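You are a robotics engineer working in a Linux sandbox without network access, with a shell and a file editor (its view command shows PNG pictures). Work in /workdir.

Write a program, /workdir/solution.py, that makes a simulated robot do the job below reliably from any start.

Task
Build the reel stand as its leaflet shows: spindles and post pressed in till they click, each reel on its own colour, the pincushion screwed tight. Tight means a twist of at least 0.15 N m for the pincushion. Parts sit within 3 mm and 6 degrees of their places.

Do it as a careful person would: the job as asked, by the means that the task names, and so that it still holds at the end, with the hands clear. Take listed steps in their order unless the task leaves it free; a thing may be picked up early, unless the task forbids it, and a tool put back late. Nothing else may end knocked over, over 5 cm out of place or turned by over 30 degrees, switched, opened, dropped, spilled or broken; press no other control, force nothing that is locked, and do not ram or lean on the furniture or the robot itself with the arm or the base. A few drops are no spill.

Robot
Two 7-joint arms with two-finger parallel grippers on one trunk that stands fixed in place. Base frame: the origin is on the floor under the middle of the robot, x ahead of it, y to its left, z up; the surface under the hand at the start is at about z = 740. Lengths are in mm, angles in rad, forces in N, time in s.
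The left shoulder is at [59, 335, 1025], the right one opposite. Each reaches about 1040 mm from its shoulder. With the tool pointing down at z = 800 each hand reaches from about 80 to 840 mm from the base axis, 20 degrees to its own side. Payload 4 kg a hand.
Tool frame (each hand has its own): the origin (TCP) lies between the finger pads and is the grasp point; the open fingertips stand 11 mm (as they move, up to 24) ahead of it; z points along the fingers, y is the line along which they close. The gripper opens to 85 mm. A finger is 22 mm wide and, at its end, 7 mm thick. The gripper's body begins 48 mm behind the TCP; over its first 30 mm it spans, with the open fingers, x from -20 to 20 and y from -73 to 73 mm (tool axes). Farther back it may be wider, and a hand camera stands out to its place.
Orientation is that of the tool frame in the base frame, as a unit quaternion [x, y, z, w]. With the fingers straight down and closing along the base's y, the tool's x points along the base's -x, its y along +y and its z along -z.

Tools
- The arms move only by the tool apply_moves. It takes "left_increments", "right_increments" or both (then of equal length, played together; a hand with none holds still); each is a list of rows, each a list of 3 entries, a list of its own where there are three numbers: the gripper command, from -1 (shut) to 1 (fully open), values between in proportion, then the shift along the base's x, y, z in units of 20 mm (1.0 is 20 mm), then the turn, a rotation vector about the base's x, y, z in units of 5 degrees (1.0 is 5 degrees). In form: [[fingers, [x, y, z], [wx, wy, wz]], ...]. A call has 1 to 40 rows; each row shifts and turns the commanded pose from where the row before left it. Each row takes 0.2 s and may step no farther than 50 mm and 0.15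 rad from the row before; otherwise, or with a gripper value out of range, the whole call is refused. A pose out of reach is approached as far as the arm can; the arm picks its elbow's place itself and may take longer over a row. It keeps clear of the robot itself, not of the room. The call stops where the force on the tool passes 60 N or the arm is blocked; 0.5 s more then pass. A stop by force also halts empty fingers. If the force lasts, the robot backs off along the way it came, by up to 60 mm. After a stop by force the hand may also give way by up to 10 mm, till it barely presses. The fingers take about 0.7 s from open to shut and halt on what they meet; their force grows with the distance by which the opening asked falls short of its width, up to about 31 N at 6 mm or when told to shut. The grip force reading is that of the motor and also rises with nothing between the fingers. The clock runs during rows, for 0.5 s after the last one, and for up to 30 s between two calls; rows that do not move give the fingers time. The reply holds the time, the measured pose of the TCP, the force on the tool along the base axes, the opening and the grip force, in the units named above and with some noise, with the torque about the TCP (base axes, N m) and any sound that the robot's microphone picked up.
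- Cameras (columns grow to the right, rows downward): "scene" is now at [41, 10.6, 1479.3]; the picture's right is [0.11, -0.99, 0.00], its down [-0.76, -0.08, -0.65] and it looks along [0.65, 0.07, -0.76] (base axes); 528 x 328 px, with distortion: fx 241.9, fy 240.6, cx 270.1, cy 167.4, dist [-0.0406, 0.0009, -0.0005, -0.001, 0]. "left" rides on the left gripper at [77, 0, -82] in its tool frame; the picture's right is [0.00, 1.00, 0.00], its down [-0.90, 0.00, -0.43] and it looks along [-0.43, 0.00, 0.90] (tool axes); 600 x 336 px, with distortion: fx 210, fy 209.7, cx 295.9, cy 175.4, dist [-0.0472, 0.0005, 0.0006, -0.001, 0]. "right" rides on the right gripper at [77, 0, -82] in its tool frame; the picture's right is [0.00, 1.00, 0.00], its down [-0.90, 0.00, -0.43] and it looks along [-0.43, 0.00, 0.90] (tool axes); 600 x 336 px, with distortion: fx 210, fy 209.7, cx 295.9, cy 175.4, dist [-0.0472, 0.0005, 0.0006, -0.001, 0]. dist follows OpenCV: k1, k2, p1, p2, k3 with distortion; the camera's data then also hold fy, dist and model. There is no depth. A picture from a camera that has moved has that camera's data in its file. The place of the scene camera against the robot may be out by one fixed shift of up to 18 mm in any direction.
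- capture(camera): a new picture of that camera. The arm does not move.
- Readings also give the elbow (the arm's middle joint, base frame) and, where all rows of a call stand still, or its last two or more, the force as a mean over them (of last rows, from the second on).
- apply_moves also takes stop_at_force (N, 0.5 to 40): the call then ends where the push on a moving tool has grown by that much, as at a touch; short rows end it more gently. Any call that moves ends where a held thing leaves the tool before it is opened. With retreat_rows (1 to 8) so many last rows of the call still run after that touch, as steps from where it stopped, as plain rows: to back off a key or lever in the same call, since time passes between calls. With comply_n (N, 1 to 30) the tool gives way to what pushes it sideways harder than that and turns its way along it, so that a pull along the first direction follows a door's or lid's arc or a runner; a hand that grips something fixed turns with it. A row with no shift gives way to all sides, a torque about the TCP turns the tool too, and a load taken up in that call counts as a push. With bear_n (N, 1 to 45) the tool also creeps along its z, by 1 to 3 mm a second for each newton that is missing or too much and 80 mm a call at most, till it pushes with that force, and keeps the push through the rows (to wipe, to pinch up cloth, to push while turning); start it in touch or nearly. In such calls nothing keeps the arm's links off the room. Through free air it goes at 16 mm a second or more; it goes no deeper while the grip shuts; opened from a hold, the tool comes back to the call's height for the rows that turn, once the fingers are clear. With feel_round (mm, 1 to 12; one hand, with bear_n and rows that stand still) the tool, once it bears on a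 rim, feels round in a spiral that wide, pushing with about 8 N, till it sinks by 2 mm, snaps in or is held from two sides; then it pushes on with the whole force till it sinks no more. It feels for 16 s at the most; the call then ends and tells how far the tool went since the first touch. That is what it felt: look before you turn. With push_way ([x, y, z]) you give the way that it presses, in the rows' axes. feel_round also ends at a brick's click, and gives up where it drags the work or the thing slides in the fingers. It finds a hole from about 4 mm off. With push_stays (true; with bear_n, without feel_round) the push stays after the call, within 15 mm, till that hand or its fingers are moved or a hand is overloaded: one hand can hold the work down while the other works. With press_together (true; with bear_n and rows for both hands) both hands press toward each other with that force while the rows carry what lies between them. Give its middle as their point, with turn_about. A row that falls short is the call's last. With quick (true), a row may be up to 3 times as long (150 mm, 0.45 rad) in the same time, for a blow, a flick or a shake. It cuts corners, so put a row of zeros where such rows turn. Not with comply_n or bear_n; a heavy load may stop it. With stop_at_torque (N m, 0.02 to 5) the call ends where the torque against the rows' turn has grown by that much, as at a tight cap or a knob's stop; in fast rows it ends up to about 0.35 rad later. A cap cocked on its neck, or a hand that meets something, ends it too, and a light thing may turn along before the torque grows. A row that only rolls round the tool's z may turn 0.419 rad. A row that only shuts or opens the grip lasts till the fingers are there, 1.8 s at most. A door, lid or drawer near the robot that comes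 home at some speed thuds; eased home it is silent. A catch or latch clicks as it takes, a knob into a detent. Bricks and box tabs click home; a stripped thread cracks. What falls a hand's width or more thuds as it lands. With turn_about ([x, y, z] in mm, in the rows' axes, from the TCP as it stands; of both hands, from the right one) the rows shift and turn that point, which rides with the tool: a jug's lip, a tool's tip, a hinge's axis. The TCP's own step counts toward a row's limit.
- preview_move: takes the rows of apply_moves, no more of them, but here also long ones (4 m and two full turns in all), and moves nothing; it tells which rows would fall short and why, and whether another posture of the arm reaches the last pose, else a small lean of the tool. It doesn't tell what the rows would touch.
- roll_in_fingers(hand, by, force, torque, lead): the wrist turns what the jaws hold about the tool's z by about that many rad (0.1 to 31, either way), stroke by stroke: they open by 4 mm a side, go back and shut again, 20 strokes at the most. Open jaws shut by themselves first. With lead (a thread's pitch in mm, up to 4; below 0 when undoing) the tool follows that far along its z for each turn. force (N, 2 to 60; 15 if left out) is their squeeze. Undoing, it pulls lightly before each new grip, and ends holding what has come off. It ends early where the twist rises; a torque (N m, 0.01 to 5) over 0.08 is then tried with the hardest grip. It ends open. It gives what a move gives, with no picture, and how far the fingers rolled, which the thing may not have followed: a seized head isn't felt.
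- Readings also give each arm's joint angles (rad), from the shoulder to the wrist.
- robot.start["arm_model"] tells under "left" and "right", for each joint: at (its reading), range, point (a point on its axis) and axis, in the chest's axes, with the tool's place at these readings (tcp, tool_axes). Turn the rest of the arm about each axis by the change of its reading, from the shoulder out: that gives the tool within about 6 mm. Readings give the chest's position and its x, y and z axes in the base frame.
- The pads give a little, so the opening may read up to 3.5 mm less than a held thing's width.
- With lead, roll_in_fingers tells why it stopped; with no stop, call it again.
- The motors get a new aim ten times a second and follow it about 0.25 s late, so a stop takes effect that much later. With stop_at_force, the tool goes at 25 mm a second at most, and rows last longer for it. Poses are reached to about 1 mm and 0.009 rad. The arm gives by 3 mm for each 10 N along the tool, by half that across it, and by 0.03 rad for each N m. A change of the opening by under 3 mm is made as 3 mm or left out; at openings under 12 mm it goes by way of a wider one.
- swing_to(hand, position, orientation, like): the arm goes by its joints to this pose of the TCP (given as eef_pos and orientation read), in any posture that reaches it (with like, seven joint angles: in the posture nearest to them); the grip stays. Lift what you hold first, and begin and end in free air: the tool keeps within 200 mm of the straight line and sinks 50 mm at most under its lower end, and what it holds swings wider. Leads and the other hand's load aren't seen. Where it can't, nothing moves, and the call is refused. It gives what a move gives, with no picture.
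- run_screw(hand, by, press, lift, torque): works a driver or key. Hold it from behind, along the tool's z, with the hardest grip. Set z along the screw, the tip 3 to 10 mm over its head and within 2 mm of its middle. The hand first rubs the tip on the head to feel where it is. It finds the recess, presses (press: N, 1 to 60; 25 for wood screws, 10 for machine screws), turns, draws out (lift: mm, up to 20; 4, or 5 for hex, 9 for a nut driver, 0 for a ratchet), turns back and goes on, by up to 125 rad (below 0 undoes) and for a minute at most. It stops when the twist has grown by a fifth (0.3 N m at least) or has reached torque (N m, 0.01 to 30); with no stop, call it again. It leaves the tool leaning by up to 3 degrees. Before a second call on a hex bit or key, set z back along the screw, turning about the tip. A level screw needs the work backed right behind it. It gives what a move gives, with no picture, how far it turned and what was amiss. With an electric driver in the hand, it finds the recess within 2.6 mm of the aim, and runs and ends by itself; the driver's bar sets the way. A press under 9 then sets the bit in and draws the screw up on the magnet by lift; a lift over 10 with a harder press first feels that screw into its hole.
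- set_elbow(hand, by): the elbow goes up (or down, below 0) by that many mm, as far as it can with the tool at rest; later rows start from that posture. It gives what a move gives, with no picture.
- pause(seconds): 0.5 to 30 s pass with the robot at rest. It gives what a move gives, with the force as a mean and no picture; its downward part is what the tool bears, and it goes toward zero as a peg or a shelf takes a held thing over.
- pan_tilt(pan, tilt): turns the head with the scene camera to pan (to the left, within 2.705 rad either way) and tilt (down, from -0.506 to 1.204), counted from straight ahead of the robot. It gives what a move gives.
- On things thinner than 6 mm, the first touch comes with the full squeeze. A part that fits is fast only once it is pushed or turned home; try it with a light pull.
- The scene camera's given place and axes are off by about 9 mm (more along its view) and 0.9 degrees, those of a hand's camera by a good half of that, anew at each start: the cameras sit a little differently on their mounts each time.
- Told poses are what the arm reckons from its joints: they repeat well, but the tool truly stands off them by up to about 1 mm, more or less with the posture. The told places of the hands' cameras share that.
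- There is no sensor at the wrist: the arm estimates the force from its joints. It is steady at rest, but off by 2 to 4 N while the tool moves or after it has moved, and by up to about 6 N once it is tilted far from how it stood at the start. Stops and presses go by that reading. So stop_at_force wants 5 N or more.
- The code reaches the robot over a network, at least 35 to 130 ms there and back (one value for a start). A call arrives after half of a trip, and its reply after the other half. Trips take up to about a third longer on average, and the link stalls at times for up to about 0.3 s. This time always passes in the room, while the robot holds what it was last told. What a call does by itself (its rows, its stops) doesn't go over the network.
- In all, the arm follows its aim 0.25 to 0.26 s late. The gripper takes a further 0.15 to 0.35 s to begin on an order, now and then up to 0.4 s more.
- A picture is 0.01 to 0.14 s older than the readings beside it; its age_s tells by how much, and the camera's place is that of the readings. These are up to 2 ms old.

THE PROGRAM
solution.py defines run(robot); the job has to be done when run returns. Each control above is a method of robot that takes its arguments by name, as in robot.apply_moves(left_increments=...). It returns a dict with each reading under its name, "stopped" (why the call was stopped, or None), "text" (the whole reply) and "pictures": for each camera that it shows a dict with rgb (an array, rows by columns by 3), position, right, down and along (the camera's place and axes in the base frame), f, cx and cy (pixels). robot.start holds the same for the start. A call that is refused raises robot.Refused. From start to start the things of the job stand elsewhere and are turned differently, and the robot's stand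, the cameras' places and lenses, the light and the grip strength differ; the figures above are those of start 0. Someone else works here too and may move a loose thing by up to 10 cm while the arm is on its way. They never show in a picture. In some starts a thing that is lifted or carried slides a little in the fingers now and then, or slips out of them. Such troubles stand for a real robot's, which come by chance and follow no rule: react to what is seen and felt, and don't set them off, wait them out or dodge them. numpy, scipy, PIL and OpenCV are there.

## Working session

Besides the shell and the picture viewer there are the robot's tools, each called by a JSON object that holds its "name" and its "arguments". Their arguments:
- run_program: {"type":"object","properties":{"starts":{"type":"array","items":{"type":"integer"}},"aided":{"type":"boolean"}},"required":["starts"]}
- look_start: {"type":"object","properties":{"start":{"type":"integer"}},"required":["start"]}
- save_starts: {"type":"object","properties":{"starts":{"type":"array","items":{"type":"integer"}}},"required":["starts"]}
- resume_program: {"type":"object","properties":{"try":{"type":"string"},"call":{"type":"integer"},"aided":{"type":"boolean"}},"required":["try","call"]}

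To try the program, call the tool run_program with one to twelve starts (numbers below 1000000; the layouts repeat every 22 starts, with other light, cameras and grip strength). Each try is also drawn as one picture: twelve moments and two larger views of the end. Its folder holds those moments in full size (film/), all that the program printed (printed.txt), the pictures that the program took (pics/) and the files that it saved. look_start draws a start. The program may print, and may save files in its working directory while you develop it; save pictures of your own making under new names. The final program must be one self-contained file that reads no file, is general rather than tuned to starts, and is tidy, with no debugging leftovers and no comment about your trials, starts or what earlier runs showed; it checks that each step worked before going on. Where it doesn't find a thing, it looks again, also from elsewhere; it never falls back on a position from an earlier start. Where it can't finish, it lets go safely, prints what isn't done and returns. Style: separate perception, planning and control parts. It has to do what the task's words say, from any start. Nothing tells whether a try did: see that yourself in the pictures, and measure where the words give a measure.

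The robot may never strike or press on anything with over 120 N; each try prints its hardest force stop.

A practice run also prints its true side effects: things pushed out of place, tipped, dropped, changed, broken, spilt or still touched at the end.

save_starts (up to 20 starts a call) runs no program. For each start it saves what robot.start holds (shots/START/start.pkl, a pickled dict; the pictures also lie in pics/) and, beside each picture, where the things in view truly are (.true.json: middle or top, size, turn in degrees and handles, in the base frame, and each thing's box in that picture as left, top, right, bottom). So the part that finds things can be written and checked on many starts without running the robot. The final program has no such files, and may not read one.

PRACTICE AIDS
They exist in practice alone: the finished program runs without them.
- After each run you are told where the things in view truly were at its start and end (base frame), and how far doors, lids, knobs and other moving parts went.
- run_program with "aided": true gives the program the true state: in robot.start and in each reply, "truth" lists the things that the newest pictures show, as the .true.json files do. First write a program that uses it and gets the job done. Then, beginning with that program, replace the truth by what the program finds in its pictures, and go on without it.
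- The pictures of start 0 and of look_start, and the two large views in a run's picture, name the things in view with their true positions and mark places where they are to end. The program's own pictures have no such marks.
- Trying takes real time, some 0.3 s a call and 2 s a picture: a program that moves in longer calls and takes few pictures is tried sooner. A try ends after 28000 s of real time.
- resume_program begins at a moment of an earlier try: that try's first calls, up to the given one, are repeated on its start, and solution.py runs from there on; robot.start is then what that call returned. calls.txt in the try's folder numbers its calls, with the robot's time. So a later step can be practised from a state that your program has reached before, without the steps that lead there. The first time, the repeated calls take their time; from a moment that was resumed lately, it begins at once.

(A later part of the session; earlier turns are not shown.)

```bash
cd /workdir && cat src/g_job.py
```

```text
# ======================================================================================
# Control: the job
# ======================================================================================

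SEARCH_ORDER = ("disc", "cushion", "reel", "bobbin", "post")
# How far a part goes down from where it meets its peg or hole.
ENGAGED = {"spindle": BASE_TOP - HOLE_FLOOR, "reel": HOLE_FLOOR + SPINDLE_LENGTH - BASE_TOP,
           "post": TENON_TOP - BASE_TOP, "disc": POST_NECK - POST_SHOULDER,
           "bobbin": DISC_HEIGHT - DISC_PLATE, "cushion": THREAD_LENGTH}
# The forces (N) with which a push fit is pressed while it is still in the fingers.
PUSH_FITS = {"spindle": (18, 30), "post": (22,)}
LOOSE_FITS = ("reel", "disc", "bobbin")
# The cushion is turned in strokes of several steps under a push of BEARING (N), till the twist
# has grown by TIGHT (N m).
STEP = 14.0
STROKE = 6 * STEP
BEARING = 10.0
TIGHT = 0.3
# Offsets for one attempt after another: at a seat, at a hole of the rack, and of the views of the table.
SEAT_OFFSETS = [(0, 0), (0, 0), (-3, 0), (3, 0)]
RACK_OFFSETS = [(0, 0), (-3, 0), (3, 0), (0, -3), (0, 3), (-6, 0), (6, 0)]
VIEW_SHIFTS = (0, 0, -60, 60, 0, -30, 30)


class Builder:
    def __init__(self, robot):
        self.robot = robot
        self.arms = {side: Arm(robot, side) for side in ("left", "right")}
        self.arm = self.arms["left"]
        self.base = self.rack = self.table = self.hues = self.origin = None
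        self.loose, self.slots, self.twists = [], [], []
        self.failed_rightings = 0

    @property
    def mounted(self):
        return [slot.part for slot in self.slots if slot.part]

    @property
    def things(self):
        return [thing for thing in [self.base, self.rack] + self.loose + self.mounted if thing]

    @property
    def reaches(self):
        return {side: arm.reach for side, arm in self.arms.items()}

    @property
    def turns_left(self):
        return THREAD_LENGTH / THREAD_LEAD - len(self.twists) * STEP / 360

    def missing(self, kind):
        return [slot for slot in self.slots if slot.kind == kind and not slot.part]

    # ---- getting about -----------------------------------------------------------------

    def travel(self, arm, goal):
        """Goes up, across over everything on the way, and down to the goal."""
        if (is_askew(arm.pose) or is_askew(goal)) and (goal.rot * arm.pose.rot.inv()).magnitude() > 0.3:
            self.travel(arm, arm.reach.aloft(arm.pose.rot))
            arm.swing(arm.reach.aloft(goal.rot))
        height = safe_height(arm.pose.pos, goal.pos, max(arm.hang(), arm.hang(goal)), self.things)
        arm.rise(height)
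        over = goal.shifted(max(0, height - goal.pos[2]) * UP)
        try:
            arm.move(over)
        except Trouble:
            if arm.stopped or (arm.held and not arm.holds()):
                raise
            aside = 70 * UP - 60 * heading(arm.reach.bearing(arm.pose.pos))
            arm.move(arm.pose.shifted(aside))
            arm.swing(over.shifted(aside))
            arm.move(over)
        arm.move(goal, pace=25)

    def look_from(self, arm, goal):
        height = safe_height(goal.pos, goal.pos, arm.hang(goal), self.things)
        self.travel(arm, goal.shifted(max(0, height - goal.pos[2]) * UP))
        return arm.look()

    def park(self, arm):
        if not arm.parked:
            self.travel(arm, Pose(np.array([540, arm.sign * 440, TABLE_Z + 250]), hand_turn(0, 15)))
            arm.parked = True

    def use(self, side):
        """Gives one arm the room, with the other out of its way."""
        self.park(self.arms["right" if side == "left" else "left"])
        self.arm = self.arms[side]
        return self.arm

    # ---- looking round -----------------------------------------------------------------

    def sweep_views(self, arm, shift=0.0):
        """Pictures of the arm's half of the table from three places."""
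        arm.rise(TABLE_Z + 200)
        arm.ask_opening(85)
        return [self.look_from(arm, Pose(np.array([x - abs(shift), arm.sign * y + shift, TABLE_Z + 245]),
                                         hand_turn(arm.sign * yaw, 25)))
                for x, y, yaw in ((610, 350, 0), (710, 320, 0), (640, 160, -15))]

    def base_views(self, arm, base, yaws):
        bearing = arm.reach.bearing(base.pos)
        return [self.look_from(arm, viewpoint(base(BASE_TOP * UP), bearing + yaw, 30, 290)) for yaw in yaws]

    def calibrated_views(self, arm):
        """Sets the mount of the arm's camera; gives the views taken for that and the base's pose."""
        views = []
        for shift, yaws in ((0, (-35, 35)), (-70, (-20, 20)), (70, (-50, 0))):
            views += self.sweep_views(arm, shift)
            base = spot_base(views)
            if base is not None:
                views += self.base_views(arm, base, yaws)
                arm.mount, base, error = calibrate(views, base)
                if error < 0.3:
                    return views, base
        raise Trouble(f"the {arm.side} camera doesn't find the base")

    def survey(self):
        for arm in self.arms.values():
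            arm.swing(Pose(np.array([610, arm.sign * 350, TABLE_Z + 245]), hand_turn(0, 25)))
        views, _ = self.calibrated_views(self.arms["right"])
        more, base = self.calibrated_views(self.use("left"))
        views += more
        self.base = Thing("base", align_with_tenon(views, base))
        self.slots = list_slots(self.base)
        self.table = find_table(views, self.base.pose)
        self.hues = thread_hues(views, self.base.pose)
        if not self.take_stock(views):
            self.look_again(None, 30)

    def take_stock(self, views, lost=None):
        """Finds what is still to be mounted, with a thorough search for the lost kind; tells if that is all."""
        self.loose = []
        self.rack = find_rack(views) or self.rack
        for kind in SEARCH_ORDER:
            if self.missing(kind):
                self.loose += find_things(views, kind, len(self.missing(kind)), self.table, self.things, kind == lost)
        if self.rack:
            self.loose += find_spindles(views, self.rack, len(self.missing("spindle")), self.table,
                                        self.things, lost == "spindle")
        reels = [thing for thing in self.loose if thing.kind == "reel"]
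        if reels:
            name_reels(views, reels, self.hues, [slot.ring for slot in self.missing("reel")], self.things)
        return len(self.loose) + len(self.mounted) == len(self.slots)

    def look_again(self, kind, shift):
        """Looks over the whole table anew, and from other places too if something isn't found."""
        views = []
        for aside in (shift, 45 - abs(shift)):
            for side in sorted(self.arms, key=lambda side: side != self.arm.side):
                views += self.sweep_views(self.use(side), aside)
            self.seek_stand(nearest_views(views, self.base.top, 2))
            if self.take_stock(views, kind):
                break

    def seek_stand(self, views):
        pose, met = find_stand(views, self.base, self.mounted)
        if met > SURE:
            self.move_stand(pose)

    def track_stand(self, view, turns=(0,)):
        """Brings the poses of the base and of all on it up to date; tells whether the view shows it."""
        held = [Thing(self.arm.held.kind, view.tool * self.arm.held.pose)] if self.arm.held else []
        pose, met = fit_stand([view], self.base, self.mounted, self.loose + held, turns)
        if met > SURE:
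            self.move_stand(pose)
        return met > SURE

    def move_stand(self, pose):
        change = pose * self.base.pose.inv()
        for thing in [self.base] + self.mounted:
            thing.pose = change * thing.pose

    # ---- taking a thing ----------------------------------------------------------------

    def confirm(self, arm, thing, reach, least):
        """Measures a thing from close by, and tells how far it stands from where it was thought."""
        view, before = arm.look(), thing.top
        if thing.kind == "spindle" and not thing.lies:
            pose, met = settle_spindle(view, thing, reach)
        else:
            pose, met = settle([view], thing, reach, self.things)
        if met < least:
            raise Trouble(f"the {thing.kind} isn't where it was")
        thing.pose = pose
        return np.linalg.norm(thing.top - before)

    def seize(self, arm, thing, grasp, width, opening):
        """Comes down over a thing and grips it; grasp gives the tool's pose for where it is by now."""
        above = max(thing.top[2] + 14 - (grasp().pos[2] - arm.hang(grasp())), 30) * UP
        arm.ask_opening(opening)
        self.travel(arm, grasp().shifted(above))
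        self.confirm(arm, thing, 9, FAIR if thing.kind == "post" else SURE)
        arm.move(grasp().shifted(above), within=1.5)
        for pace, radius in ((5, 0), (3, 0), (3, 2), (3, 3)):
            if arm.off(grasp()) > 2.5:
                if radius:
                    arm.wiggle(radius)
                arm.feel_to(grasp(), pace)
        if arm.pose.pos[2] - grasp().pos[2] > 2.5:
            raise Trouble(f"the fingers met something beside the {thing.kind}")
        if not thing.lies and self.confirm(arm, thing, 4, FAIR) > 3:
            raise Trouble(f"the {thing.kind} has moved")
        arm.move(grasp(), within=1.5)
        arm.grip(thing, width)
        self.loose.remove(thing)

    def take(self, thing, slot):
        grip = GRIPS[thing.kind]
        plan = plan_transfer(self.reaches, thing, slot.seat, self.things, self.table,
                             STROKE / 2 if thing.kind == "cushion" else 0)
        if plan is None:
            raise Trouble(f"no arm reaches the {thing.kind}")
        arm = self.use(plan.side)
        pads = plan.hold.inv()(PAD_MIDDLE)[2]

        def grasp():
            yaw = plan.yaw + (wrap(thing.pose.yaw - plan.yaw, 90) if thing.kind in SYMMETRY else 0)
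            return upright(thing.pose(pads * UP) - pads * UP, yaw) * plan.hold.inv()

        self.seize(arm, thing, grasp, grip.width, grip.opening)
        arm.held.pose = centred_hold(arm.pose, thing.pose, pads)
        self.origin = upright(thing.pose.pos, (arm.pose * arm.held.pose).yaw)
        arm.rise(arm.pose.pos[2] + 26, pace=9)
        return arm

    def set_down(self, arm, place):
        """Lowers the held thing to a place, feeling for the hole in the rack, and lets go."""
        tool = place * arm.held.pose.inv()
        into_rack = arm.held.kind == "spindle" and place.tilt < 45
        self.travel(arm, tool.shifted(36 * UP))
        for offset in RACK_OFFSETS:
            arm.rise(tool.pos[2] + 30, pace=10)
            arm.move(tool.shifted(turn(tool.yaw).apply([*offset, 30])), pace=10, within=1)
            arm.feel_down(tool.pos[2] - 2, 2)
            print(len(self.robot.log), "set down", arm.held.kind, offset, round(arm.pose.pos[2] - tool.pos[2], 1))  # DEBUG
            if not into_rack or arm.pose.pos[2] - tool.pos[2] < 6:
                break
        else:
            raise Trouble("the spindle doesn't go into the rack")
        arm.release()
        arm.rise(arm.pose.pos[2] + 60, pace=10)

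    # ---- a thing that has fallen over --------------------------------------------------

    def inspect(self, thing):
        """Measures a fallen thing from close by; tells whether it is really there."""
        arm = self.use("left" if thing.middle[1] > 0 else "right")
        bearing, aside = arm.reach.bearing(thing.middle), thing.pose.rot.apply([0, 45, 0])
        views = [self.look_from(arm, viewpoint(thing.middle + way * aside, bearing + 30 * way, 25, 150))
                 for way in (-1, 0, 1)]
        thing.pose, met = settle_fallen(views, thing, self.things)
        print(len(self.robot.log), "inspect", thing.kind, thing.middle.round(), round(met, 2))  # DEBUG
        if thing.kind == "spindle":
            thing.pose = dome_first(views, thing, self.base.pose.pos - self.rack.pose.pos)
        return met > SURE

    def right(self, thing):
        """Stands a lying thing up, if need be after laying it in a better place; gives the plan that did it."""
        for _ in range(2):
            plans = plan_righting(self.reaches, thing, self.things, self.table)
            if not plans:
                break
            plan = plans[self.failed_rightings % len(plans)]
            print(len(self.robot.log), "right", thing.kind, thing.middle.round(), plan.side, round(plan.cost, 1), "lean", round((plan.start * plan.grasp).tilt - 180), plan.width, "to", plan.goal.pos.round(), round(plan.goal.tilt))  # DEBUG
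            arm, hold, thing.pose = self.use(plan.side), plan.grasp.inv(), plan.start
            self.failed_rightings += 1
            self.seize(arm, thing, lambda: thing.pose * plan.grasp, plan.width, plan.opening)
            arm.held.pose = hold.shifted((arm.held.middle - replace(thing, pose=hold).middle) * [1, 0, 1])
            self.origin, thing.pose = arm.pose * arm.held.pose, plan.goal
            arm.rise(arm.pose.pos[2] + 26, pace=9)
            self.set_down(arm, plan.goal)
            self.loose.append(thing)
            self.failed_rightings = 0
            if not thing.lies:
                return plan
        return None

    def descend(self, arm, tool, opening):
        arm.ask_opening(opening)
        self.travel(arm, tool.shifted(60 * UP))
        arm.feel_to(tool, 5)

    def stands_on_foot(self, spindle):
        """Looks from close by which end of a spindle in the rack is up."""
        arm, grip = self.use("left" if spindle.top[1] > 0 else "right"), GRIPS["spindle"]
        hold = nominal_hold("spindle", grip.pitch, grip.heights[0])
        others = [thing for thing in self.things if thing is not spindle]
        _, yaw = best_stance(arm.reach, "spindle", spindle.pose, hold, others, self.table, 60)
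        self.descend(arm, upright(spindle.pose.pos, yaw) * hold.inv(), grip.opening)
        return shows_dome(arm.look(), spindle)

    def stand_up(self, thing):
        """Stands a fallen thing up again; a spindle that is then on its head is laid back and taken anew."""
        if not self.inspect(thing):
            self.loose.remove(thing)
            return
        plan = self.right(thing)
        if plan and thing.kind == "spindle" and not self.stands_on_foot(thing):
            arm = self.use(plan.side)
            self.descend(arm, plan.goal * plan.grasp, plan.opening)
            arm.grip(thing, plan.width)
            arm.rise(arm.pose.pos[2] + 26, pace=9)
            self.set_down(arm, self.origin)
            thing.pose = replace(thing, pose=self.origin).end_for_end
            self.right(thing)

    # ---- putting it on the stand -------------------------------------------------------

    def gauge(self, arm):
        """Touches the base's top with the held spindle's foot, to learn how far it has slid."""
        level = self.base.pose.pos[2] + BASE_TOP - 0.5
        arm.feel_down(arm.pose.pos[2] - (arm.pose * arm.held.pose).pos[2] + level - 12, 1.5)
        foot = arm.pose * arm.held.pose
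        print(len(self.robot.log), "gauged", round(level - foot.pos[2], 1))  # DEBUG
        arm.held.pose = arm.pose.inv() * foot.shifted((level - foot.pos[2]) * UP)

    def aim(self, arm, slot, yaw, in_doubt):
        """Looks at the held thing and its seat from just above; gives the tool's seated pose."""
        part = arm.held

        def seated():
            turned = wrap(slot.seat.yaw - yaw, 90) if part.kind in SYMMETRY else 0
            return upright(slot.seat.pos, yaw + turned) * part.pose.inv()

        lift = ENGAGED[part.kind] + 30
        back = -16 * heading(yaw) if part.kind == "spindle" else 0
        ungauged = part.kind == "spindle"
        for _ in range(3):
            self.travel(arm, seated().shifted(lift * UP + back))
            view = arm.look()
            hold, met = fit_held(view, part.kind, part.pose)
            slid = np.linalg.norm(hold.pos - part.pose.pos) > 2.5
            print(f"{len(self.robot.log) - 1} {part.kind} {met:.2f}", np.round(turn(-view.tool.yaw).apply((view.tool * hold).pos - (view.tool * part.pose).pos), 1)) if met < 0.5 or slid else 0  # DEBUG
            if not self.track_stand(view):
                self.seek_stand(self.base_views(arm, self.base.pose, (0,)))
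            elif ungauged and (slid or in_doubt):
                self.gauge(arm)
                ungauged = False
            else:
                break
        else:
            raise Trouble("the stand isn't where it was")
        if met > FAIR:
            part.pose = hold
        if part.kind == "bobbin":
            disc = slot.carrier.part
            pose, met = settle([view], disc, 2, self.things + [Thing("bobbin", view.tool * part.pose)])
            if met > SURE:
                disc.pose = pose
        return seated()

    @staticmethod
    def catch_thread(arm):
        """Gives the held cushion a short turn under a light push; tells whether the thread took."""
        start, axis = arm.pose, (arm.pose * arm.held.pose).pos
        arm.follow(*(start.turned(turn(-angle), axis).shifted(-3 * UP) for angle in range(0, 31, 5)),
                   bearing=True)
        arm.ease()
        if arm.is_held_down():
            return True
        arm.follow(start, bearing=True)
        arm.ease()
        return False

    def start_on_seat(self, arm, slot, yaw):
        """Brings the held thing onto its peg or into its hole; gives the tool's seated pose."""
        depth, clicks = ENGAGED[slot.kind], arm.clicks
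        for attempt, offset in enumerate(SEAT_OFFSETS):
            seated = self.aim(arm, slot, yaw, attempt == 1).shifted(turn(yaw).apply([*offset, 0]))
            arm.approach(seated.shifted((depth + (20 if slot.kind == "disc" else 10)) * UP))
            for radius in (0, 1.5, 2.5):
                if radius:
                    print(f"{len(self.robot.log)} wiggle {slot.kind} {radius} at {arm.pose.pos[2] - seated.pos[2] - depth:.1f}") if radius > 2 else 0  # DEBUG
                    arm.wiggle(radius)
                arm.feel_to(seated.shifted((depth - 12) * UP), 1.5)
                inside = seated.pos[2] + depth - arm.pose.pos[2] > 7 or arm.clicks > clicks
                if self.catch_thread(arm) if slot.kind == "cushion" else inside:
                    return seated
            arm.rise(seated.pos[2] + depth + 12, pace=10)
        raise Trouble(f"the {slot.kind} doesn't go onto its seat")

    @staticmethod
    def slide_home(arm, seated):
        """Lowers the held thing along its peg."""
        arm.feel_down(seated.pos[2] - 1, 4)
        if arm.pose.pos[2] - seated.pos[2] > 3:
            print("high", arm.held.kind, round(arm.pose.pos[2] - seated.pos[2], 1))  # DEBUG
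            arm.wiggle(1.5)
            arm.feel_down(seated.pos[2] - 1, 4)

    def sits(self, arm, part):
        """Looks whether a part is where it was left, and measures it."""
        for yaw in (None, -25, 25):
            view = arm.look() if yaw is None else \
                self.look_from(arm, viewpoint(part.top, arm.reach.bearing(part.top) + yaw, 25, 170))
            self.track_stand(view)
            pose, met = settle([view], part, 3, self.things)
            if met > SURE and np.linalg.norm(pose.pos - part.pose.pos) < 2.5:
                part.pose = pose
                return True
            print(len(self.robot.log) - 1, "doubt", part.kind, np.round(pose.pos - part.pose.pos, 1), round(met, 2))  # DEBUG
        return False

    def insert(self, arm, slot):
        """Brings the held thing onto its seat and as far home as the fingers can."""
        part, clicks = arm.held, arm.clicks
        sweep = 15 if part.kind == "cushion" else 0
        _, yaw = best_stance(arm.reach, part.kind, slot.seat, part.pose, self.things, self.table, 60, sweep)
        seated = self.start_on_seat(arm, slot, yaw + sweep)
        for force in PUSH_FITS.get(part.kind, ()):
            if arm.clicks == clicks:
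                arm.feel_down(min(seated.pos[2], arm.pose.pos[2]) - force / SPRING, 2, force)
        if part.kind in LOOSE_FITS:
            self.slide_home(arm, seated)

    def put(self, arm, slot):
        """Mounts the held thing and looks whether it sits, also if it has slipped out right over its seat."""
        part, clicks = arm.held, arm.clicks
        try:
            self.insert(arm, slot)
        except Trouble:
            over_seat = np.linalg.norm(((arm.pose * part.pose).pos - slot.seat.pos)[:2]) < 5
            if not over_seat or arm.holds_loose():
                raise
        arm.release()
        part.pose = slot.seat.shifted((part.kind == "cushion") * THREAD_LENGTH * UP)
        arm.rise(part.top[2] + arm.hang() + 35, pace=15)
        clicked = part.kind in PUSH_FITS and arm.clicks > clicks
        slot.part, slot.side, slot.home = part, arm.side, clicked or part.kind in LOOSE_FITS
        if not self.sits(arm, part) and not clicked:
            slot.part, slot.home = None, False
            raise Trouble(f"the {part.kind} isn't on its seat")

    # ---- making it fast ----------------------------------------------------------------

    def press_on_top(self, arm, slot):
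        """Presses a push fit home with shut fingers; tells whether it clicked."""
        part, clicks = slot.part, arm.clicks
        tool = pressing_pose(arm.reach, part.top)
        arm.set_opening(0)
        if np.linalg.norm(arm.pose.pos[:2] - tool.pos[:2]) > 50:
            self.look_from(arm, viewpoint(part.top, arm.reach.bearing(part.top), 25, 170))
        arm.move(tool.shifted(20 * UP), pace=15)
        for force in (28, 42):
            if arm.clicks == clicks:
                arm.feel_to(tool.shifted(-(force / SPRING + 3) * UP), 2, force)
        arm.move(tool.shifted(35 * UP), pace=15)
        arm.set_opening(60)
        print(len(self.robot.log), "pressed on", part.kind, arm.clicks > clicks)  # DEBUG
        self.sits(arm, part)
        return arm.clicks > clicks

    def stroke(self, arm, slot):
        """Turns the gripped cushion on by one stroke; tells whether it came tight.

        The hand bears down meanwhile, so that the stand doesn't turn along. The twist is read after
        each step and set against what the arm has read while the cushion ran freely.
        """
        start, axis, twists = arm.pose, slot.seat.pos, self.twists
        pressed = start.shifted(-BEARING / SPRING * UP)
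        arm.follow(pressed, pace=5, bearing=True)
        for angle in np.arange(STEP, STROKE + 1, STEP):
            arm.follow(pressed.turned(turn(-angle), axis), bearing=True)
            twists.append(arm.twist)
            if self.turns_left < 0.2 and np.mean(twists[-2:]) - np.median(twists) > TIGHT:
                print(len(self.robot.log), "tight", len(twists) * STEP, np.round(twists[-5:] - np.median(twists), 2), round(np.max(np.convolve(twists[:-6] - np.median(twists), [0.5, 0.5])), 2))  # DEBUG
                arm.ease()
                return True
        arm.ease()
        felt = still_point(start, arm.pose, axis[2] + CUSHION_RIM / 2)
        self.move_stand(self.base.pose.shifted(np.clip(felt - axis, -3, 3) * [1, 1, 0]))
        return False

    def tighten(self, arm, slot):
        """Turns the cushion down its thread, stroke by stroke; tells whether it came tight."""
        hold, yaw = screwing_stance(arm.reach, slot.part, self.things, self.table, STROKE / 2)

        def tool(angle):
            foot = slot.seat.pos + max(self.turns_left, 0) * THREAD_LEAD * UP
            return upright(foot, yaw + STROKE / 2 - angle) * hold.inv()

        arm.ask_opening(GRIPS["cushion"].opening)
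        self.travel(arm, tool(0).shifted(45 * UP))
        arm.feel_to(tool(0), 5)
        while self.turns_left > -3:
            arm.grip(slot.part, GRIPS["cushion"].width)
            tight = self.stroke(arm, slot)
            arm.release()
            if tight:
                return True
            arm.follow(*map(tool, np.arange(STROKE - STEP, -1, -STEP)))
        return False

    # ---- the whole job -----------------------------------------------------------------

    def let_go(self):
        """Frees the hand: a loose thing goes back to its place or else straight down, a mounted one stays."""
        arm = self.arm
        with suppress(Trouble):
            if arm.holds_loose():
                try:
                    self.set_down(arm, self.origin)
                except Trouble:
                    if arm.held and arm.holds():
                        arm.feel_down(TABLE_Z, 4)
        if arm.held:
            arm.release()

    def fill(self, slot):
        """Fits the part for one slot; after any trouble it frees the hand, looks round and tries anew."""
        lost = False
        for attempt, shift in enumerate(VIEW_SHIFTS):
            try:
                if lost:
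                    self.let_go()
                    self.look_again(slot.kind, shift)
                    lost = False
                for thing in [thing for thing in self.loose if thing.lies]:
                    self.stand_up(thing)
                if not slot.part:
                    self.put(self.take(choose(self.loose, slot, attempt), slot), slot)
                if not slot.home:
                    make_fast = self.tighten if slot.kind == "cushion" else self.press_on_top
                    slot.home = make_fast(self.use(slot.side), slot)
                if slot.home:
                    return
            except (Trouble, self.robot.Refused) as trouble:
                print(f"Looking again: {trouble}")
                print("  at", len(self.robot.log))  # DEBUG
                lost = True
        raise Trouble(f"the {slot.kind} couldn't be fitted")

    def build(self):
        self.survey()
        for slot in self.slots:
            self.fill(slot)

    def withdraw(self):
        for step in [self.let_go] + [partial(self.park, arm) for arm in self.arms.values()]:
            try:
                step()
            except (Trouble, self.robot.Refused) as trouble:
                print(f"While withdrawing: {trouble}")


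def run(robot):
    builder = Builder(robot)
    try:
        builder.build()
    except (Trouble, robot.Refused) as trouble:
        left = Counter(slot.kind for slot in builder.slots if not slot.home)
        print(f"Stopped: {trouble}. Not done:", ", ".join(f"{n} x {kind}" for kind, n in left.items()) or "all")
    finally:
        builder.withdraw()
```

```bash
cd /workdir && cat src/f_arm.py && cat t50.py && cat rec.py
```

```text
# ======================================================================================
# Control: one arm
# ======================================================================================

POSTURE = [0.0, 0.5, 0.0, 1.8, 0.0, 0.45]  # the first six joints (rad) with the elbow up
TOUCH = 6.0  # the least push (N) that tells a touch
SPRING = 1.15  # the push (N) for each mm that the tool is sent past a touch


class Arm:
    def __init__(self, robot, side):
        self.robot, self.side = robot, side
        self.sign = 1 if side == "left" else -1
        self.mount = np.zeros(6)
        self.fingers = 1.0
        self.held, self.width, self.ajar = None, 0.0, 85.0
        self.parked = False
        self.clicks = 0
        self.read(robot.start)
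        self.aim = self.pose
        model = robot.start["arm_model"][side]
        joints = np.array(model["point"], float)
        shoulder = robot.start["chest position"] + joints[1] @ np.array(robot.start["chest axes"])
        links = np.linalg.norm(np.diff([*joints[1:6:2], model["tcp"]], axis=0), axis=1)
        self.reach = Reach(shoulder, links[0] + links[1], links[2])

    def read(self, reply):
        self.pose = Pose(np.array(reply[f"{self.side}_eef_pos"], float),
                         Rotation.from_quat(reply[f"{self.side}_orientation"]))
        self.opening = float(np.clip(reply[f"{self.side}_gripper_width"], 0, 85))
        self.twist = reply[f"{self.side}_torque"][2]
        self.stopped = reply["stopped"]
        self.fell_short = "out of reach" in reply["text"]
        self.listen(reply)

    def listen(self, reply):
        self.clicks += any(sound in str(reply.get("heard")) for sound in ("snap", "click"))

    def look(self):
        reply = self.robot.capture(camera=self.side)
        self.listen(reply)
        return View(reply["pictures"][self.side], self.pose, self.opening, self.mount)

    def follow(self, *poses, pace=40.0, bearing=False, **options):
        """Goes through the poses, pace mm a row at most, and makes sure that a held thing came along.

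        Rows count from the commanded pose, which lies off the measured one while the arm is
        bearing on something.
        """
        rows = []
        for start, goal in zip((self.aim,) + poses, poses):
            shift, swing = goal.pos - start.pos, np.degrees((goal.rot * start.rot.inv()).as_rotvec())
            count = int(np.ceil(max(np.linalg.norm(shift) / pace, np.linalg.norm(swing) / 8, 1)))
            rows += [[self.fingers, (shift / count / 20).tolist(), (swing / count / 5).tolist()]] * count
        for first in range(0, len(rows), 40):
            self.read(self.robot.apply_moves(**{f"{self.side}_increments": rows[first:first + 40]},
                                             **options))
            if self.stopped or self.fell_short:
                break
        bearing = bearing and not (self.stopped or self.fell_short) and self.off(poses[-1]) > 1.8
        self.aim, self.parked = poses[-1] if bearing else self.pose, False
        if self.held and not self.holds():
            raise Trouble(f"the {self.held.kind} has left the fingers")

    def holds(self):
        return abs(self.opening - self.width) < 4

    def off(self, goal):
        """How far the tool is from a pose, counting a degree as a millimetre."""
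        return max(np.linalg.norm(goal.pos - self.pose.pos),
                   np.degrees((goal.rot * self.pose.rot.inv()).magnitude()))

    def move(self, goal, pace=40.0, within=3.0):
        """Goes straight to a pose through free air."""
        for _ in range(3):
            if self.off(goal) < min(within, 1.0):
                break
            self.follow(goal, pace=pace)
            if self.stopped:
                raise Trouble(f"the {self.side} arm was stopped: {self.stopped}")
            if self.off(goal) < within:
                break
        if self.off(goal) > 3.0:
            raise Trouble(f"the {self.side} arm fell short by {self.off(goal):.0f} mm")

    def swing(self, goal):
        """Goes to a pose by the joints, which also gives the arm its usual posture."""
        for roll in (0.0, 2.8, -2.8):
            with suppress(self.robot.Refused):
                self.read(self.robot.swing_to(hand=self.side, position=goal.pos.tolist(),
                                              orientation=goal.rot.as_quat().tolist(), like=POSTURE + [roll]))
                self.aim, self.parked = self.pose, False
                return
        raise Trouble(f"the {self.side} arm finds no way to swing")

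    def feel_to(self, goal, pace, force=TOUCH):
        """Goes straight toward a pose till the push grows by force, and eases off there."""
        self.follow(goal, pace=pace, bearing=True, stop_at_force=force)
        self.ease()

    def approach(self, goal):
        """Goes to a pose through what should be free air, and gives up at a touch."""
        for pace in (5, 3):
            if self.off(goal) > 3:
                self.feel_to(goal, pace)
        if self.off(goal) > 3:
            raise Trouble(f"the {self.side} hand met something on its way")
        self.move(goal, within=1.5)

    def feel_down(self, height, pace, force=TOUCH):
        self.feel_to(self.pose.shifted((height - self.pose.pos[2]) * UP), pace, force)

    def ease(self):
        if self.aim is not self.pose:
            self.follow(self.pose)

    def wiggle(self, radius):
        """Bears down lightly and goes once round a small circle, so that a part slips off a rim."""
        down = self.pose.shifted(-4.5 * UP)
        ways = heading(self.pose.yaw + np.arange(180, 571, 30.0))
        self.follow(down, *(down.shifted(radius * way) for way in ways), down, bearing=True)
        self.ease()

    def is_held_down(self):
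        """Tries with a light pull whether the held thing is fast."""
        start = self.pose
        self.follow(start.shifted(5 * UP), pace=3, bearing=True)
        fast = self.pose.pos[2] - start.pos[2] < 3.4
        self.follow(start)
        return fast

    def holds_loose(self):
        """Whether the fingers hold a thing that can be lifted away, unlike a cushion in its thread."""
        return self.held and self.holds() and not (self.held.kind == "cushion" and self.is_held_down())

    def rise(self, height, pace=30.0):
        """Goes straight up to that height, or as near to it as the arm reaches."""
        for up in np.arange(height - self.pose.pos[2], 1, -10):
            if self.reach.margin(self.pose.shifted(up * UP)) > -10:
                self.move(self.pose.shifted(up * UP), pace)
                break

    def hang(self, tool=None):
        """How far the fingers and what they hold reach below the tool's origin."""
        tool = tool or self.pose
        below = tool.pos[2] - tool(hand_points(0))[:, 2].min()
        return max(below, tool.pos[2] - (tool * self.held.pose).pos[2] + 8) if self.held else below

    def ask_opening(self, opening):
        """Sets the opening that the fingers take during the next move."""
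        self.held = None
        self.fingers = float(np.clip(opening / 42.5 - 1, -1, 1))

    def set_opening(self, opening):
        self.ask_opening(opening)
        self.follow(self.pose)

    def grip(self, thing, width):
        """Shuts the fingers on a thing of that width."""
        self.width, self.ajar = width, (self.fingers + 1) * 42.5
        self.set_opening(0)
        if not self.holds():
            self.release()
            raise Trouble(f"the fingers missed the {thing.kind}")
        self.held = replace(thing, pose=self.pose.inv() * thing.pose)

    def release(self):
        """Opens the fingers as far as they were before the grip."""
        self.set_opening(self.ajar)


import sys,lg,numpy as np,glob
from dev import Pose,Rotation
np.set_printoptions(suppress=True,precision=1,linewidth=250)
def axis(a,b,z):
    M=b*a.inv(); R=M.rot.as_matrix()
    return np.linalg.solve(np.eye(2)-R[:2,:2],R[:2,2]*z+M.pos[:2])
def series(d):
    L=lg.load(d); out=[]
    for i,(n,kw,r,w) in enumerate(L):
        if w.endswith('tighten>grip>set_opening>follow') and i+8<len(L) and L[i+8][3].endswith('ease>follow') and L[i+7][3].endswith('tighten>follow'):
            s='left' if 'left_increments' in kw else 'right'
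            P=lambda j:Pose(np.array(L[j][2][s+'_eef_pos']),Rotation.from_quat(L[j][2][s+'_orientation']))
            z=P(i)([0,0,16])[2]
            F=np.array([L[j][2][s+'_ft_force'] for j in range(i+1,i+8)]).mean(0)
            out.append([*axis(P(i),P(i+8),z),*axis(P(i+1),P(i+7),z),*F,*P(i)([0,0,16])[:2]])
    return np.array(out),s
if __name__=='__main__':
  for d in sys.argv[1:]:
    a,s=series(d); print(d[9:],s[0],'aim',a[0,7:9],'first',a[:3,:2].mean(0),'last',a[-3:,:2].mean(0),'noise',(np.diff(a[:,:2],axis=0).std(0)/1.41).round(2),(np.diff(a[:,2:4],axis=0).std(0)/1.41).round(2),'F',a[:,4:7].mean(0))
    if d[9:] in('3313','3320'): print(a[:,:2].T)


# ---- development recorder ----
import pickle as _pk, traceback as _tb, sys as _sys
_run = run
class _Rec:
    def __init__(s, r):
        s._r = r; s.start = r.start; s.Refused = r.Refused; s.log = [('start', {}, dict(r.start), '')]
    def __getattr__(s, name):
        def call(**kw):
            where = '>'.join(f.name for f in _tb.extract_stack()[:-1] if f.name not in ('run', 'build', '<module>') and 'solution' in f.filename)
            try: rep = getattr(s._r, name)(**kw)
            except s.Refused as e:
                s.log.append((name, kw, {'refused': str(e)}, where)); raise
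            s.log.append((name, kw, dict(rep), where)); return rep
        return call
def run(robot):
    r = _Rec(robot)
    try: _run(r)
    except Exception: print("\n".join(l[:150] for l in _tb.format_exc().splitlines()[-7:]))
    finally:
        for e in r.log:
            if 'pictures' in e[2]:
                e[2]['pictures'] = {c: {**p, 'rgb': cv2.imencode('.png', np.ascontiguousarray(p['rgb']))[1]} for c, p in e[2]['pictures'].items()}
        _pk.dump(r.log, open('log.pkl', 'wb'))
```

{"name": "run_program", "arguments": {"starts": [3313,3320,3317,4400,4401,4402]}}

```text
start 3313: the program ran to its end; ended at 1014 s after 702 calls; force stops 0; side effects: none; picture: runs/045_start3313/film.png
truly, at the start (base frame, mm): reel stand base middle [701.0, 84.0, 758.0], turned -89.0 degrees; red cotton reel middle [587.0, 291.0, 763.0], turned -6.0 degrees; orange cotton reel middle [582.0, -89.0, 763.0], turned -25.0 degrees; yellow cotton reel middle [734.0, 307.0, 763.0], turned -62.0 degrees; green cotton reel middle [709.0, 231.0, 763.0], turned -176.0 degrees; blue cotton reel middle [666.0, 291.0, 763.0], turned -110.0 degrees; purple cotton reel middle [803.0, 241.0, 763.0], turned -113.0 degrees; bobbin disc middle [606.0, -228.0, 752.0], turned -69.0 degrees; bobbin middle [678.0, -106.0, 746.0], turned -44.0 degrees; bobbin middle [576.0, -325.0, 746.0], turned -164.0 degrees; bobbin middle [692.0, -54.0, 746.0], turned 94.0 degrees; bobbin middle [766.0, -186.0, 746.0], turned -154.0 degrees; spindle middle [557.0, 444.0, 783.0], turned -97.0 degrees; spindle middle [597.0, 439.0, 783.0], turned -97.0 degrees; spindle middle [636.0, 434.0, 783.0], turned -97.0 degrees; spindle middle [676.0, 430.0, 783.0], turned -97.0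 degrees
truly, at the end (base frame, mm): reel stand base middle [703.0, 87.0, 758.0], turned -90.0 degrees; red cotton reel middle [636.0, 126.0, 785.0], turned -22.0 degrees; orange cotton reel middle [704.0, 165.0, 785.0], turned -12.0 degrees; yellow cotton reel middle [770.0, 125.0, 785.0], turned -78.0 degrees; green cotton reel middle [771.0, 47.0, 785.0], turned 141.0 degrees; blue cotton reel middle [703.0, 9.0, 785.0], turned -133.0 degrees; purple cotton reel middle [636.0, 48.0, 785.0], turned -132.0 degrees; bobbin disc middle [703.0, 87.0, 869.0], turned -92.0 degrees; bobbin middle [702.0, 49.0, 871.0], turned -6.0 degrees; bobbin middle [741.0, 85.0, 871.0], turned -145.0 degrees; bobbin middle [704.0, 124.0, 871.0], turned 121.0 degrees; bobbin middle [665.0, 89.0, 871.0], turned -140.0 degrees; spindle middle [771.0, 48.0, 786.0], turned -133.0 degrees; spindle middle [771.0, 126.0, 786.0], turned -126.0 degrees; spindle middle [703.0, 9.0, 786.0], turned -135.0 degrees; spindle middle [703.0, 165.0, 786.0], turned -122.0 degrees
128 spindle 0.98 [-0.4  1.  -3.9]
130 gauged -1.9
Looking again: the reel isn't where it was
  at 144
698 tight 2128.0 [-0.21  0.04 -0.08  0.08  0.53] 0.16

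start 3320: the program ran to its end; ended at 980 s after 709 calls; force stops 0; side effects: none; picture: runs/045_start3320/film.png
truly, at the start (base frame, mm): reel stand base middle [719.0, 61.0, 758.0], turned -85.0 degrees; red cotton reel middle [747.0, 271.0, 763.0], turned -88.0 degrees; orange cotton reel middle [562.0, 204.0, 763.0], turned -110.0 degrees; yellow cotton reel middle [803.0, 461.0, 763.0], turned -174.0 degrees; green cotton reel middle [568.0, 61.0, 763.0], turned -7.0 degrees; blue cotton reel middle [650.0, 312.0, 763.0], turned -146.0 degrees; purple cotton reel middle [580.0, 280.0, 763.0], turned -113.0 degrees; bobbin disc middle [721.0, -270.0, 752.0], turned 87.0 degrees; bobbin middle [626.0, -336.0, 746.0], turned -156.0 degrees; bobbin middle [738.0, -353.0, 746.0], turned -165.0 degrees; bobbin middle [617.0, -151.0, 746.0], turned 5.0 degrees; bobbin middle [566.0, -140.0, 746.0], turned -92.0 degrees; spindle middle [595.0, 400.0, 783.0], turned -90.0 degrees; spindle middle [635.0, 400.0, 783.0], turned -90.0 degrees; spindle middle [675.0, 400.0, 783.0], turned -90.0 degrees; spindle middle [715.0, 400.0, 783.0], turned -90.0 degrees
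truly, at the end (base frame, mm): reel stand base middle [724.0, 65.0, 758.0], turned -88.0 degrees; red cotton reel middle [655.0, 100.0, 785.0], turned -105.0 degrees; orange cotton reel middle [721.0, 142.0, 785.0], turned -115.0 degrees; yellow cotton reel middle [790.0, 106.0, 785.0], turned 127.0 degrees; green cotton reel middle [793.0, 28.0, 785.0], turned -3.0 degrees; blue cotton reel middle [727.0, -14.0, 785.0], turned -174.0 degrees; purple cotton reel middle [658.0, 23.0, 785.0], turned -136.0 degrees; bobbin disc middle [724.0, 65.0, 869.0], turned 92.0 degrees; bobbin middle [687.0, 63.0, 871.0], turned 44.0 degrees; bobbin middle [723.0, 102.0, 871.0], turned -92.0 degrees; bobbin middle [725.0, 27.0, 871.0], turned 52.0 degrees; bobbin middle [761.0, 66.0, 871.0], turned -94.0 degrees; spindle middle [793.0, 29.0, 786.0], turned -127.0 degrees; spindle middle [790.0, 106.0, 786.0], turned -120.0 degrees; spindle middle [727.0, -13.0, 786.0], turned -127.0 degrees; spindle middle [721.0, 143.0, 786.0], turned -120.0 degrees
278 pressed on post True
Looking again: the bobbin has left the fingers
  at 346
412 cushion 1.00 [-0.2 -0.7 -3.2]
705 tight 2142.0 [ 0.22  0.24 -0.1   0.28  0.51] 0.14

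start 3317: the program ran to its end; ended at 879 s after 598 calls; force stops 0; side effects: none; picture: runs/045_start3317/film.png
truly, at the start (base frame, mm): reel stand base middle [689.0, -23.0, 758.0], turned 172.0 degrees; red cotton reel middle [608.0, 175.0, 763.0], turned -52.0 degrees; orange cotton reel middle [778.0, 236.0, 763.0], turned 77.0 degrees; yellow cotton reel middle [530.0, 191.0, 763.0], turned 97.0 degrees; green cotton reel middle [743.0, 420.0, 763.0], turned -174.0 degrees; blue cotton reel middle [643.0, 289.0, 763.0], turned -9.0 degrees; purple cotton reel middle [708.0, 159.0, 763.0], turned -152.0 degrees; bobbin disc middle [567.0, -249.0, 752.0], turned 127.0 degrees; bobbin middle [803.0, -299.0, 746.0], turned 120.0 degrees; bobbin middle [724.0, -360.0, 746.0], turned 89.0 degrees; bobbin middle [688.0, -268.0, 746.0], turned 82.0 degrees; spindle middle [602.0, 362.0, 783.0], turned -89.0 degrees; spindle middle [642.0, 362.0, 783.0], turned -89.0 degrees; spindle middle [682.0, 363.0, 783.0], turned -89.0 degrees; spindle middle [722.0, 363.0, 783.0], turned -89.0 degrees; spindle middle [762.0, 364.0, 783.0], turned -89.0 degrees
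truly, at the end (base frame, mm): reel stand base middle [692.0, -22.0, 758.0], turned -177.0 degrees; red cotton reel middle [728.0, 47.0, 785.0], turned -50.0 degrees; orange cotton reel middle [770.0, -19.0, 785.0], turned 68.0 degrees; yellow cotton reel middle [735.0, -87.0, 785.0], turned 90.0 degrees; green cotton reel middle [657.0, -92.0, 785.0], turned 138.0 degrees; blue cotton reel middle [615.0, -27.0, 785.0], turned -26.0 degrees; purple cotton reel middle [650.0, 43.0, 785.0], turned -150.0 degrees; bobbin disc middle [692.0, -22.0, 869.0], turned 93.0 degrees; bobbin middle [655.0, -24.0, 871.0], turned 146.0 degrees; bobbin middle [691.0, 15.0, 871.0], turned 162.0 degrees; bobbin middle [730.0, -20.0, 871.0], turned 99.0 degrees; bobbin middle [694.0, -60.0, 871.0], turned -103.0 degrees; spindle middle [770.0, -19.0, 786.0], turned -124.0 degrees; spindle middle [728.0, 47.0, 786.0], turned -106.0 degrees; spindle middle [734.0, -88.0, 786.0], turned -115.0 degrees; spindle middle [650.0, 43.0, 786.0], turned -108.0 degrees
209 reel 0.92 [  0.3  -0.4 -24.7]
high disc 5.2
307 bobbin 0.80 [-2.6 -0.6 -1.5]
344 bobbin 0.74 [-2.9  0.1  0.2]
400 doubt cushion [3.7 0.8 0. ] 1.0
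402 doubt cushion [3.5 1.1 0. ] 1.0
405 doubt cushion [ 2.5 -0.3  0. ] 1.0
Looking again: the cushion isn't on its seat
  at 406
Looking again: no cushion stands in sight
  at 440
Looking again: no cushion stands in sight
  at 469
Looking again: no cushion stands in sight
  at 500
Looking again: no cushion stands in sight
  at 533
Looking again: no cushion stands in sight
  at 565
Looking again: no cushion stands in sight
  at 598
Stopped: the cushion couldn't be fitted. Not done: 1 x cushion

start 4400: the program ran to its end; ended at 698 s after 381 calls; force stops 0; side effects: none; picture: runs/045_start4400/film.png
truly, at the start (base frame, mm): reel stand base middle [714.0, 2.0, 758.0], turned -97.0 degrees; red cotton reel middle [730.0, 418.0, 763.0], turned 61.0 degrees; orange cotton reel middle [625.0, 213.0, 763.0], turned -164.0 degrees; yellow cotton reel middle [786.0, 221.0, 763.0], turned 83.0 degrees; green cotton reel middle [592.0, 404.0, 763.0], turned 150.0 degrees; blue cotton reel middle [544.0, 16.0, 763.0], turned -12.0 degrees; purple cotton reel middle [546.0, 228.0, 763.0], turned 125.0 degrees; bobbin disc middle [666.0, -214.0, 752.0], turned 122.0 degrees; bobbin middle [673.0, -348.0, 746.0], turned -139.0 degrees; bobbin middle [546.0, -139.0, 746.0], turned 64.0 degrees; bobbin middle [784.0, -243.0, 746.0], turned -34.0 degrees; bobbin middle [554.0, -372.0, 746.0], turned -103.0 degrees; spindle middle [578.0, 307.0, 783.0], turned -83.0 degrees; spindle middle [618.0, 312.0, 783.0], turned -83.0 degrees; spindle middle [658.0, 316.0, 783.0], turned -83.0 degrees; spindle middle [697.0, 321.0, 783.0], turned -83.0 degrees
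truly, at the end (base frame, mm): reel stand base middle [715.0, 1.0, 758.0], turned -97.0 degrees; red cotton reel middle [730.0, 418.0, 763.0], turned 61.0 degrees; orange cotton reel middle [625.0, 213.0, 763.0], turned -164.0 degrees; yellow cotton reel middle [786.0, 221.0, 763.0], turned 83.0 degrees; green cotton reel middle [592.0, 404.0, 763.0], turned 150.0 degrees; blue cotton reel middle [544.0, 16.0, 763.0], turned -12.0 degrees; purple cotton reel middle [546.0, 228.0, 763.0], turned 125.0 degrees; bobbin disc middle [666.0, -214.0, 752.0], turned 122.0 degrees; bobbin middle [673.0, -348.0, 746.0], turned -139.0 degrees; bobbin middle [546.0, -139.0, 746.0], turned 64.0 degrees; bobbin middle [784.0, -243.0, 746.0], turned -34.0 degrees; bobbin middle [554.0, -372.0, 746.0], turned -103.0 degrees; spindle middle [787.0, 32.0, 786.0], turned -100.0 degrees; spindle middle [843.0, -68.0, 744.0], turned -180.0 degrees; spindle middle [724.0, 79.0, 786.0], turned -100.0 degrees; spindle middle [777.0, -46.0, 786.0], turned -108.0 degrees
Looking again: the spindle has left the fingers
  at 55
fallen 1.0 [(58, 0.54), (76, 0.67), (100, 0.67), (117, 0.52)]
83 inspect spindle [842. -68. 744.] 1.0
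lead -0.85 -0.99
fallen 0.93 [(59, 0.53), (74, 0.72), (105, 0.67), (122, 0.45)]
115 inspect spindle [842. -68. 744.] 0.93
lead 0.88 0.99
fallen 0.98 [(57, 0.54), (78, 0.75), (100, 0.77), (119, 0.5)]
147 inspect spindle [842. -68. 744.] 0.98
lead 0.3 0.99
fallen 0.99 [(58, 0.54), (75, 0.68), (106, 0.72), (122, 0.53)]
183 inspect spindle [842. -69. 744.] 0.99
lead 0.05 0.99
fallen 0.92 [(58, 0.53), (73, 0.68), (106, 0.73), (120, 0.45)]
212 inspect spindle [842. -69. 744.] 0.92
lead 0.51 0.99
Looking again: no spindle stands in sight
  at 212
fallen 1.0 [(57, 0.52), (82, 0.75), (103, 0.68), (117, 0.53)]
240 inspect spindle [842. -68. 744.] 1.0
lead -0.71 -0.99
Looking again: no spindle stands in sight
  at 240
fallen 0.98 [(58, 0.53), (82, 0.82), (99, 0.8), (119, 0.55)]
269 inspect spindle [842. -68. 744.] 0.98
lead -0.77 -0.99
Looking again: no spindle stands in sight
  at 269
fallen 1.0 [(59, 0.54), (82, 0.8), (99, 0.78), (119, 0.51)]
295 inspect spindle [842. -68. 744.] 1.0
lead -0.58 -0.99
Looking again: no spindle stands in sight
  at 295
fallen 0.98 [(58, 0.52), (76, 0.67), (100, 0.8), (117, 0.52)]
322 inspect spindle [842. -68. 744.] 0.98
lead -0.33 -0.99
Looking again: no spindle stands in sight
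  at 322
fallen 0.99 [(61, 0.55), (81, 0.85), (101, 0.79), (119, 0.54)]
350 inspect spindle [842. -68. 744.] 0.99
lead -0.14 -0.99
Looking again: no spindle stands in sight
  at 350
fallen 0.98 [(58, 0.54), (80, 0.7), (103, 0.66), (118, 0.52)]
380 inspect spindle [842. -68. 744.] 0.98
lead -0.48 -0.99
Looking again: no spindle stands in sight
  at 380
Stopped: the spindle couldn't be fitted. Not done: 1 x spindle, 6 x reel, 1 x post, 1 x disc, 4 x bobbin, 1 x cushion

start 4401: the program ran to its end; ended at 606 s after 292 calls; force stops 0; side effects: none; picture: runs/045_start4401/film.png
truly, at the start (base frame, mm): reel stand base middle [700.0, 0.0, 758.0], turned -90.0 degrees; red cotton reel middle [659.0, 289.0, 763.0], turned 42.0 degrees; orange cotton reel middle [757.0, 171.0, 763.0], turned 98.0 degrees; yellow cotton reel middle [572.0, 290.0, 763.0], turned -67.0 degrees; green cotton reel middle [556.0, 76.0, 763.0], turned -171.0 degrees; blue cotton reel middle [727.0, 267.0, 763.0], turned -147.0 degrees; purple cotton reel middle [589.0, 212.0, 763.0], turned -155.0 degrees; bobbin disc middle [618.0, -287.0, 752.0], turned 83.0 degrees; bobbin middle [692.0, -382.0, 746.0], turned 41.0 degrees; bobbin middle [659.0, -168.0, 746.0], turned 75.0 degrees; bobbin middle [763.0, -205.0, 746.0], turned -56.0 degrees; bobbin middle [552.0, -134.0, 746.0], turned 122.0 degrees; spindle middle [595.0, 391.0, 783.0], turned -88.0 degrees; spindle middle [635.0, 392.0, 783.0], turned -88.0 degrees; spindle middle [675.0, 393.0, 783.0], turned -88.0 degrees; spindle middle [715.0, 394.0, 783.0], turned -88.0 degrees
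truly, at the end (base frame, mm): reel stand base middle [700.0, 0.0, 758.0], turned -90.0 degrees; red cotton reel middle [659.0, 289.0, 763.0], turned 42.0 degrees; orange cotton reel middle [757.0, 171.0, 763.0], turned 98.0 degrees; yellow cotton reel middle [572.0, 290.0, 763.0], turned -67.0 degrees; green cotton reel middle [556.0, 76.0, 763.0], turned -171.0 degrees; blue cotton reel middle [727.0, 267.0, 763.0], turned -147.0 degrees; purple cotton reel middle [589.0, 212.0, 763.0], turned -155.0 degrees; bobbin disc middle [618.0, -287.0, 752.0], turned 83.0 degrees; bobbin middle [692.0, -382.0, 746.0], turned 41.0 degrees; bobbin middle [659.0, -168.0, 746.0], turned 75.0 degrees; bobbin middle [763.0, -205.0, 746.0], turned -56.0 degrees; bobbin middle [552.0, -134.0, 746.0], turned 122.0 degrees; spindle middle [768.0, -40.0, 786.0], turned -123.0 degrees; spindle middle [768.0, 38.0, 786.0], turned -118.0 degrees; spindle middle [700.0, -78.0, 786.0], turned -129.0 degrees; spindle middle [701.0, 78.0, 786.0], turned -122.0 degrees
Looking again: the spindle has left the fingers
  at 113
Looking again: the spindle isn't where it was
  at 158
Looking again: the spindle isn't where it was
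  at 182
Looking again: the spindle isn't where it was
  at 202
Looking again: the spindle isn't where it was
  at 225
Looking again: the spindle isn't where it was
  at 245
Looking again: the spindle isn't where it was
  at 266
Looking again: the spindle isn't where it was
  at 291
Stopped: the spindle couldn't be fitted. Not done: 1 x spindle, 6 x reel, 1 x post, 1 x disc, 4 x bobbin, 1 x cushion

start 4402: the program ran to its end; ended at 975 s after 704 calls; force stops 0; side effects: none; picture: runs/045_start4402/film.png
truly, at the start (base frame, mm): reel stand base middle [704.0, -73.0, 758.0], turned 94.0 degrees; red cotton reel middle [755.0, 160.0, 763.0], turned -174.0 degrees; orange cotton reel middle [586.0, 85.0, 763.0], turned -59.0 degrees; yellow cotton reel middle [686.0, 125.0, 763.0], turned -143.0 degrees; green cotton reel middle [549.0, -13.0, 763.0], turned 75.0 degrees; blue cotton reel middle [582.0, 163.0, 763.0], turned -117.0 degrees; purple cotton reel middle [793.0, 78.0, 763.0], turned 3.0 degrees; bobbin disc middle [592.0, -278.0, 752.0], turned -97.0 degrees; bobbin middle [562.0, -388.0, 746.0], turned 145.0 degrees; bobbin middle [736.0, -247.0, 746.0], turned -102.0 degrees; bobbin middle [787.0, -391.0, 746.0], turned 44.0 degrees; bobbin middle [808.0, -266.0, 746.0], turned -175.0 degrees; spindle middle [557.0, 278.0, 783.0], turned -97.0 degrees; spindle middle [596.0, 272.0, 783.0], turned -97.0 degrees; spindle middle [636.0, 267.0, 783.0], turned -97.0 degrees; spindle middle [676.0, 262.0, 783.0], turned -97.0 degrees
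truly, at the end (base frame, mm): reel stand base middle [705.0, -73.0, 758.0], turned 94.0 degrees; red cotton reel middle [775.0, -106.0, 785.0], turned 163.0 degrees; orange cotton reel middle [711.0, -151.0, 785.0], turned -70.0 degrees; yellow cotton reel middle [641.0, -117.0, 785.0], turned -163.0 degrees; green cotton reel middle [635.0, -39.0, 785.0], turned 70.0 degrees; blue cotton reel middle [699.0, 4.0, 785.0], turned -128.0 degrees; purple cotton reel middle [770.0, -29.0, 785.0], turned -5.0 degrees; bobbin disc middle [705.0, -73.0, 869.0], turned -86.0 degrees; bobbin middle [742.0, -70.0, 871.0], turned -175.0 degrees; bobbin middle [707.0, -110.0, 871.0], turned -40.0 degrees; bobbin middle [703.0, -35.0, 871.0], turned 121.0 degrees; bobbin middle [667.0, -75.0, 871.0], turned -158.0 degrees; spindle middle [775.0, -107.0, 786.0], turned -124.0 degrees; spindle middle [769.0, -29.0, 786.0], turned -118.0 degrees; spindle middle [711.0, -151.0, 786.0], turned -128.0 degrees; spindle middle [699.0, 5.0, 786.0], turned -129.0 degrees
156 reel 0.97 [-0.5  0.1 -4. ]
Looking again: the reel isn't where it was
  at 242
311 disc 0.78 [-1.5 -0.2 -4.2]
328 bobbin 0.92 [-2.7 -0.3 -0.8]
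367 bobbin 0.85 [-3.7 -0.6 -1.6]
701 tight 2142.0 [-0.02  0.04  0.04  0.28  0.61] 0.24
```

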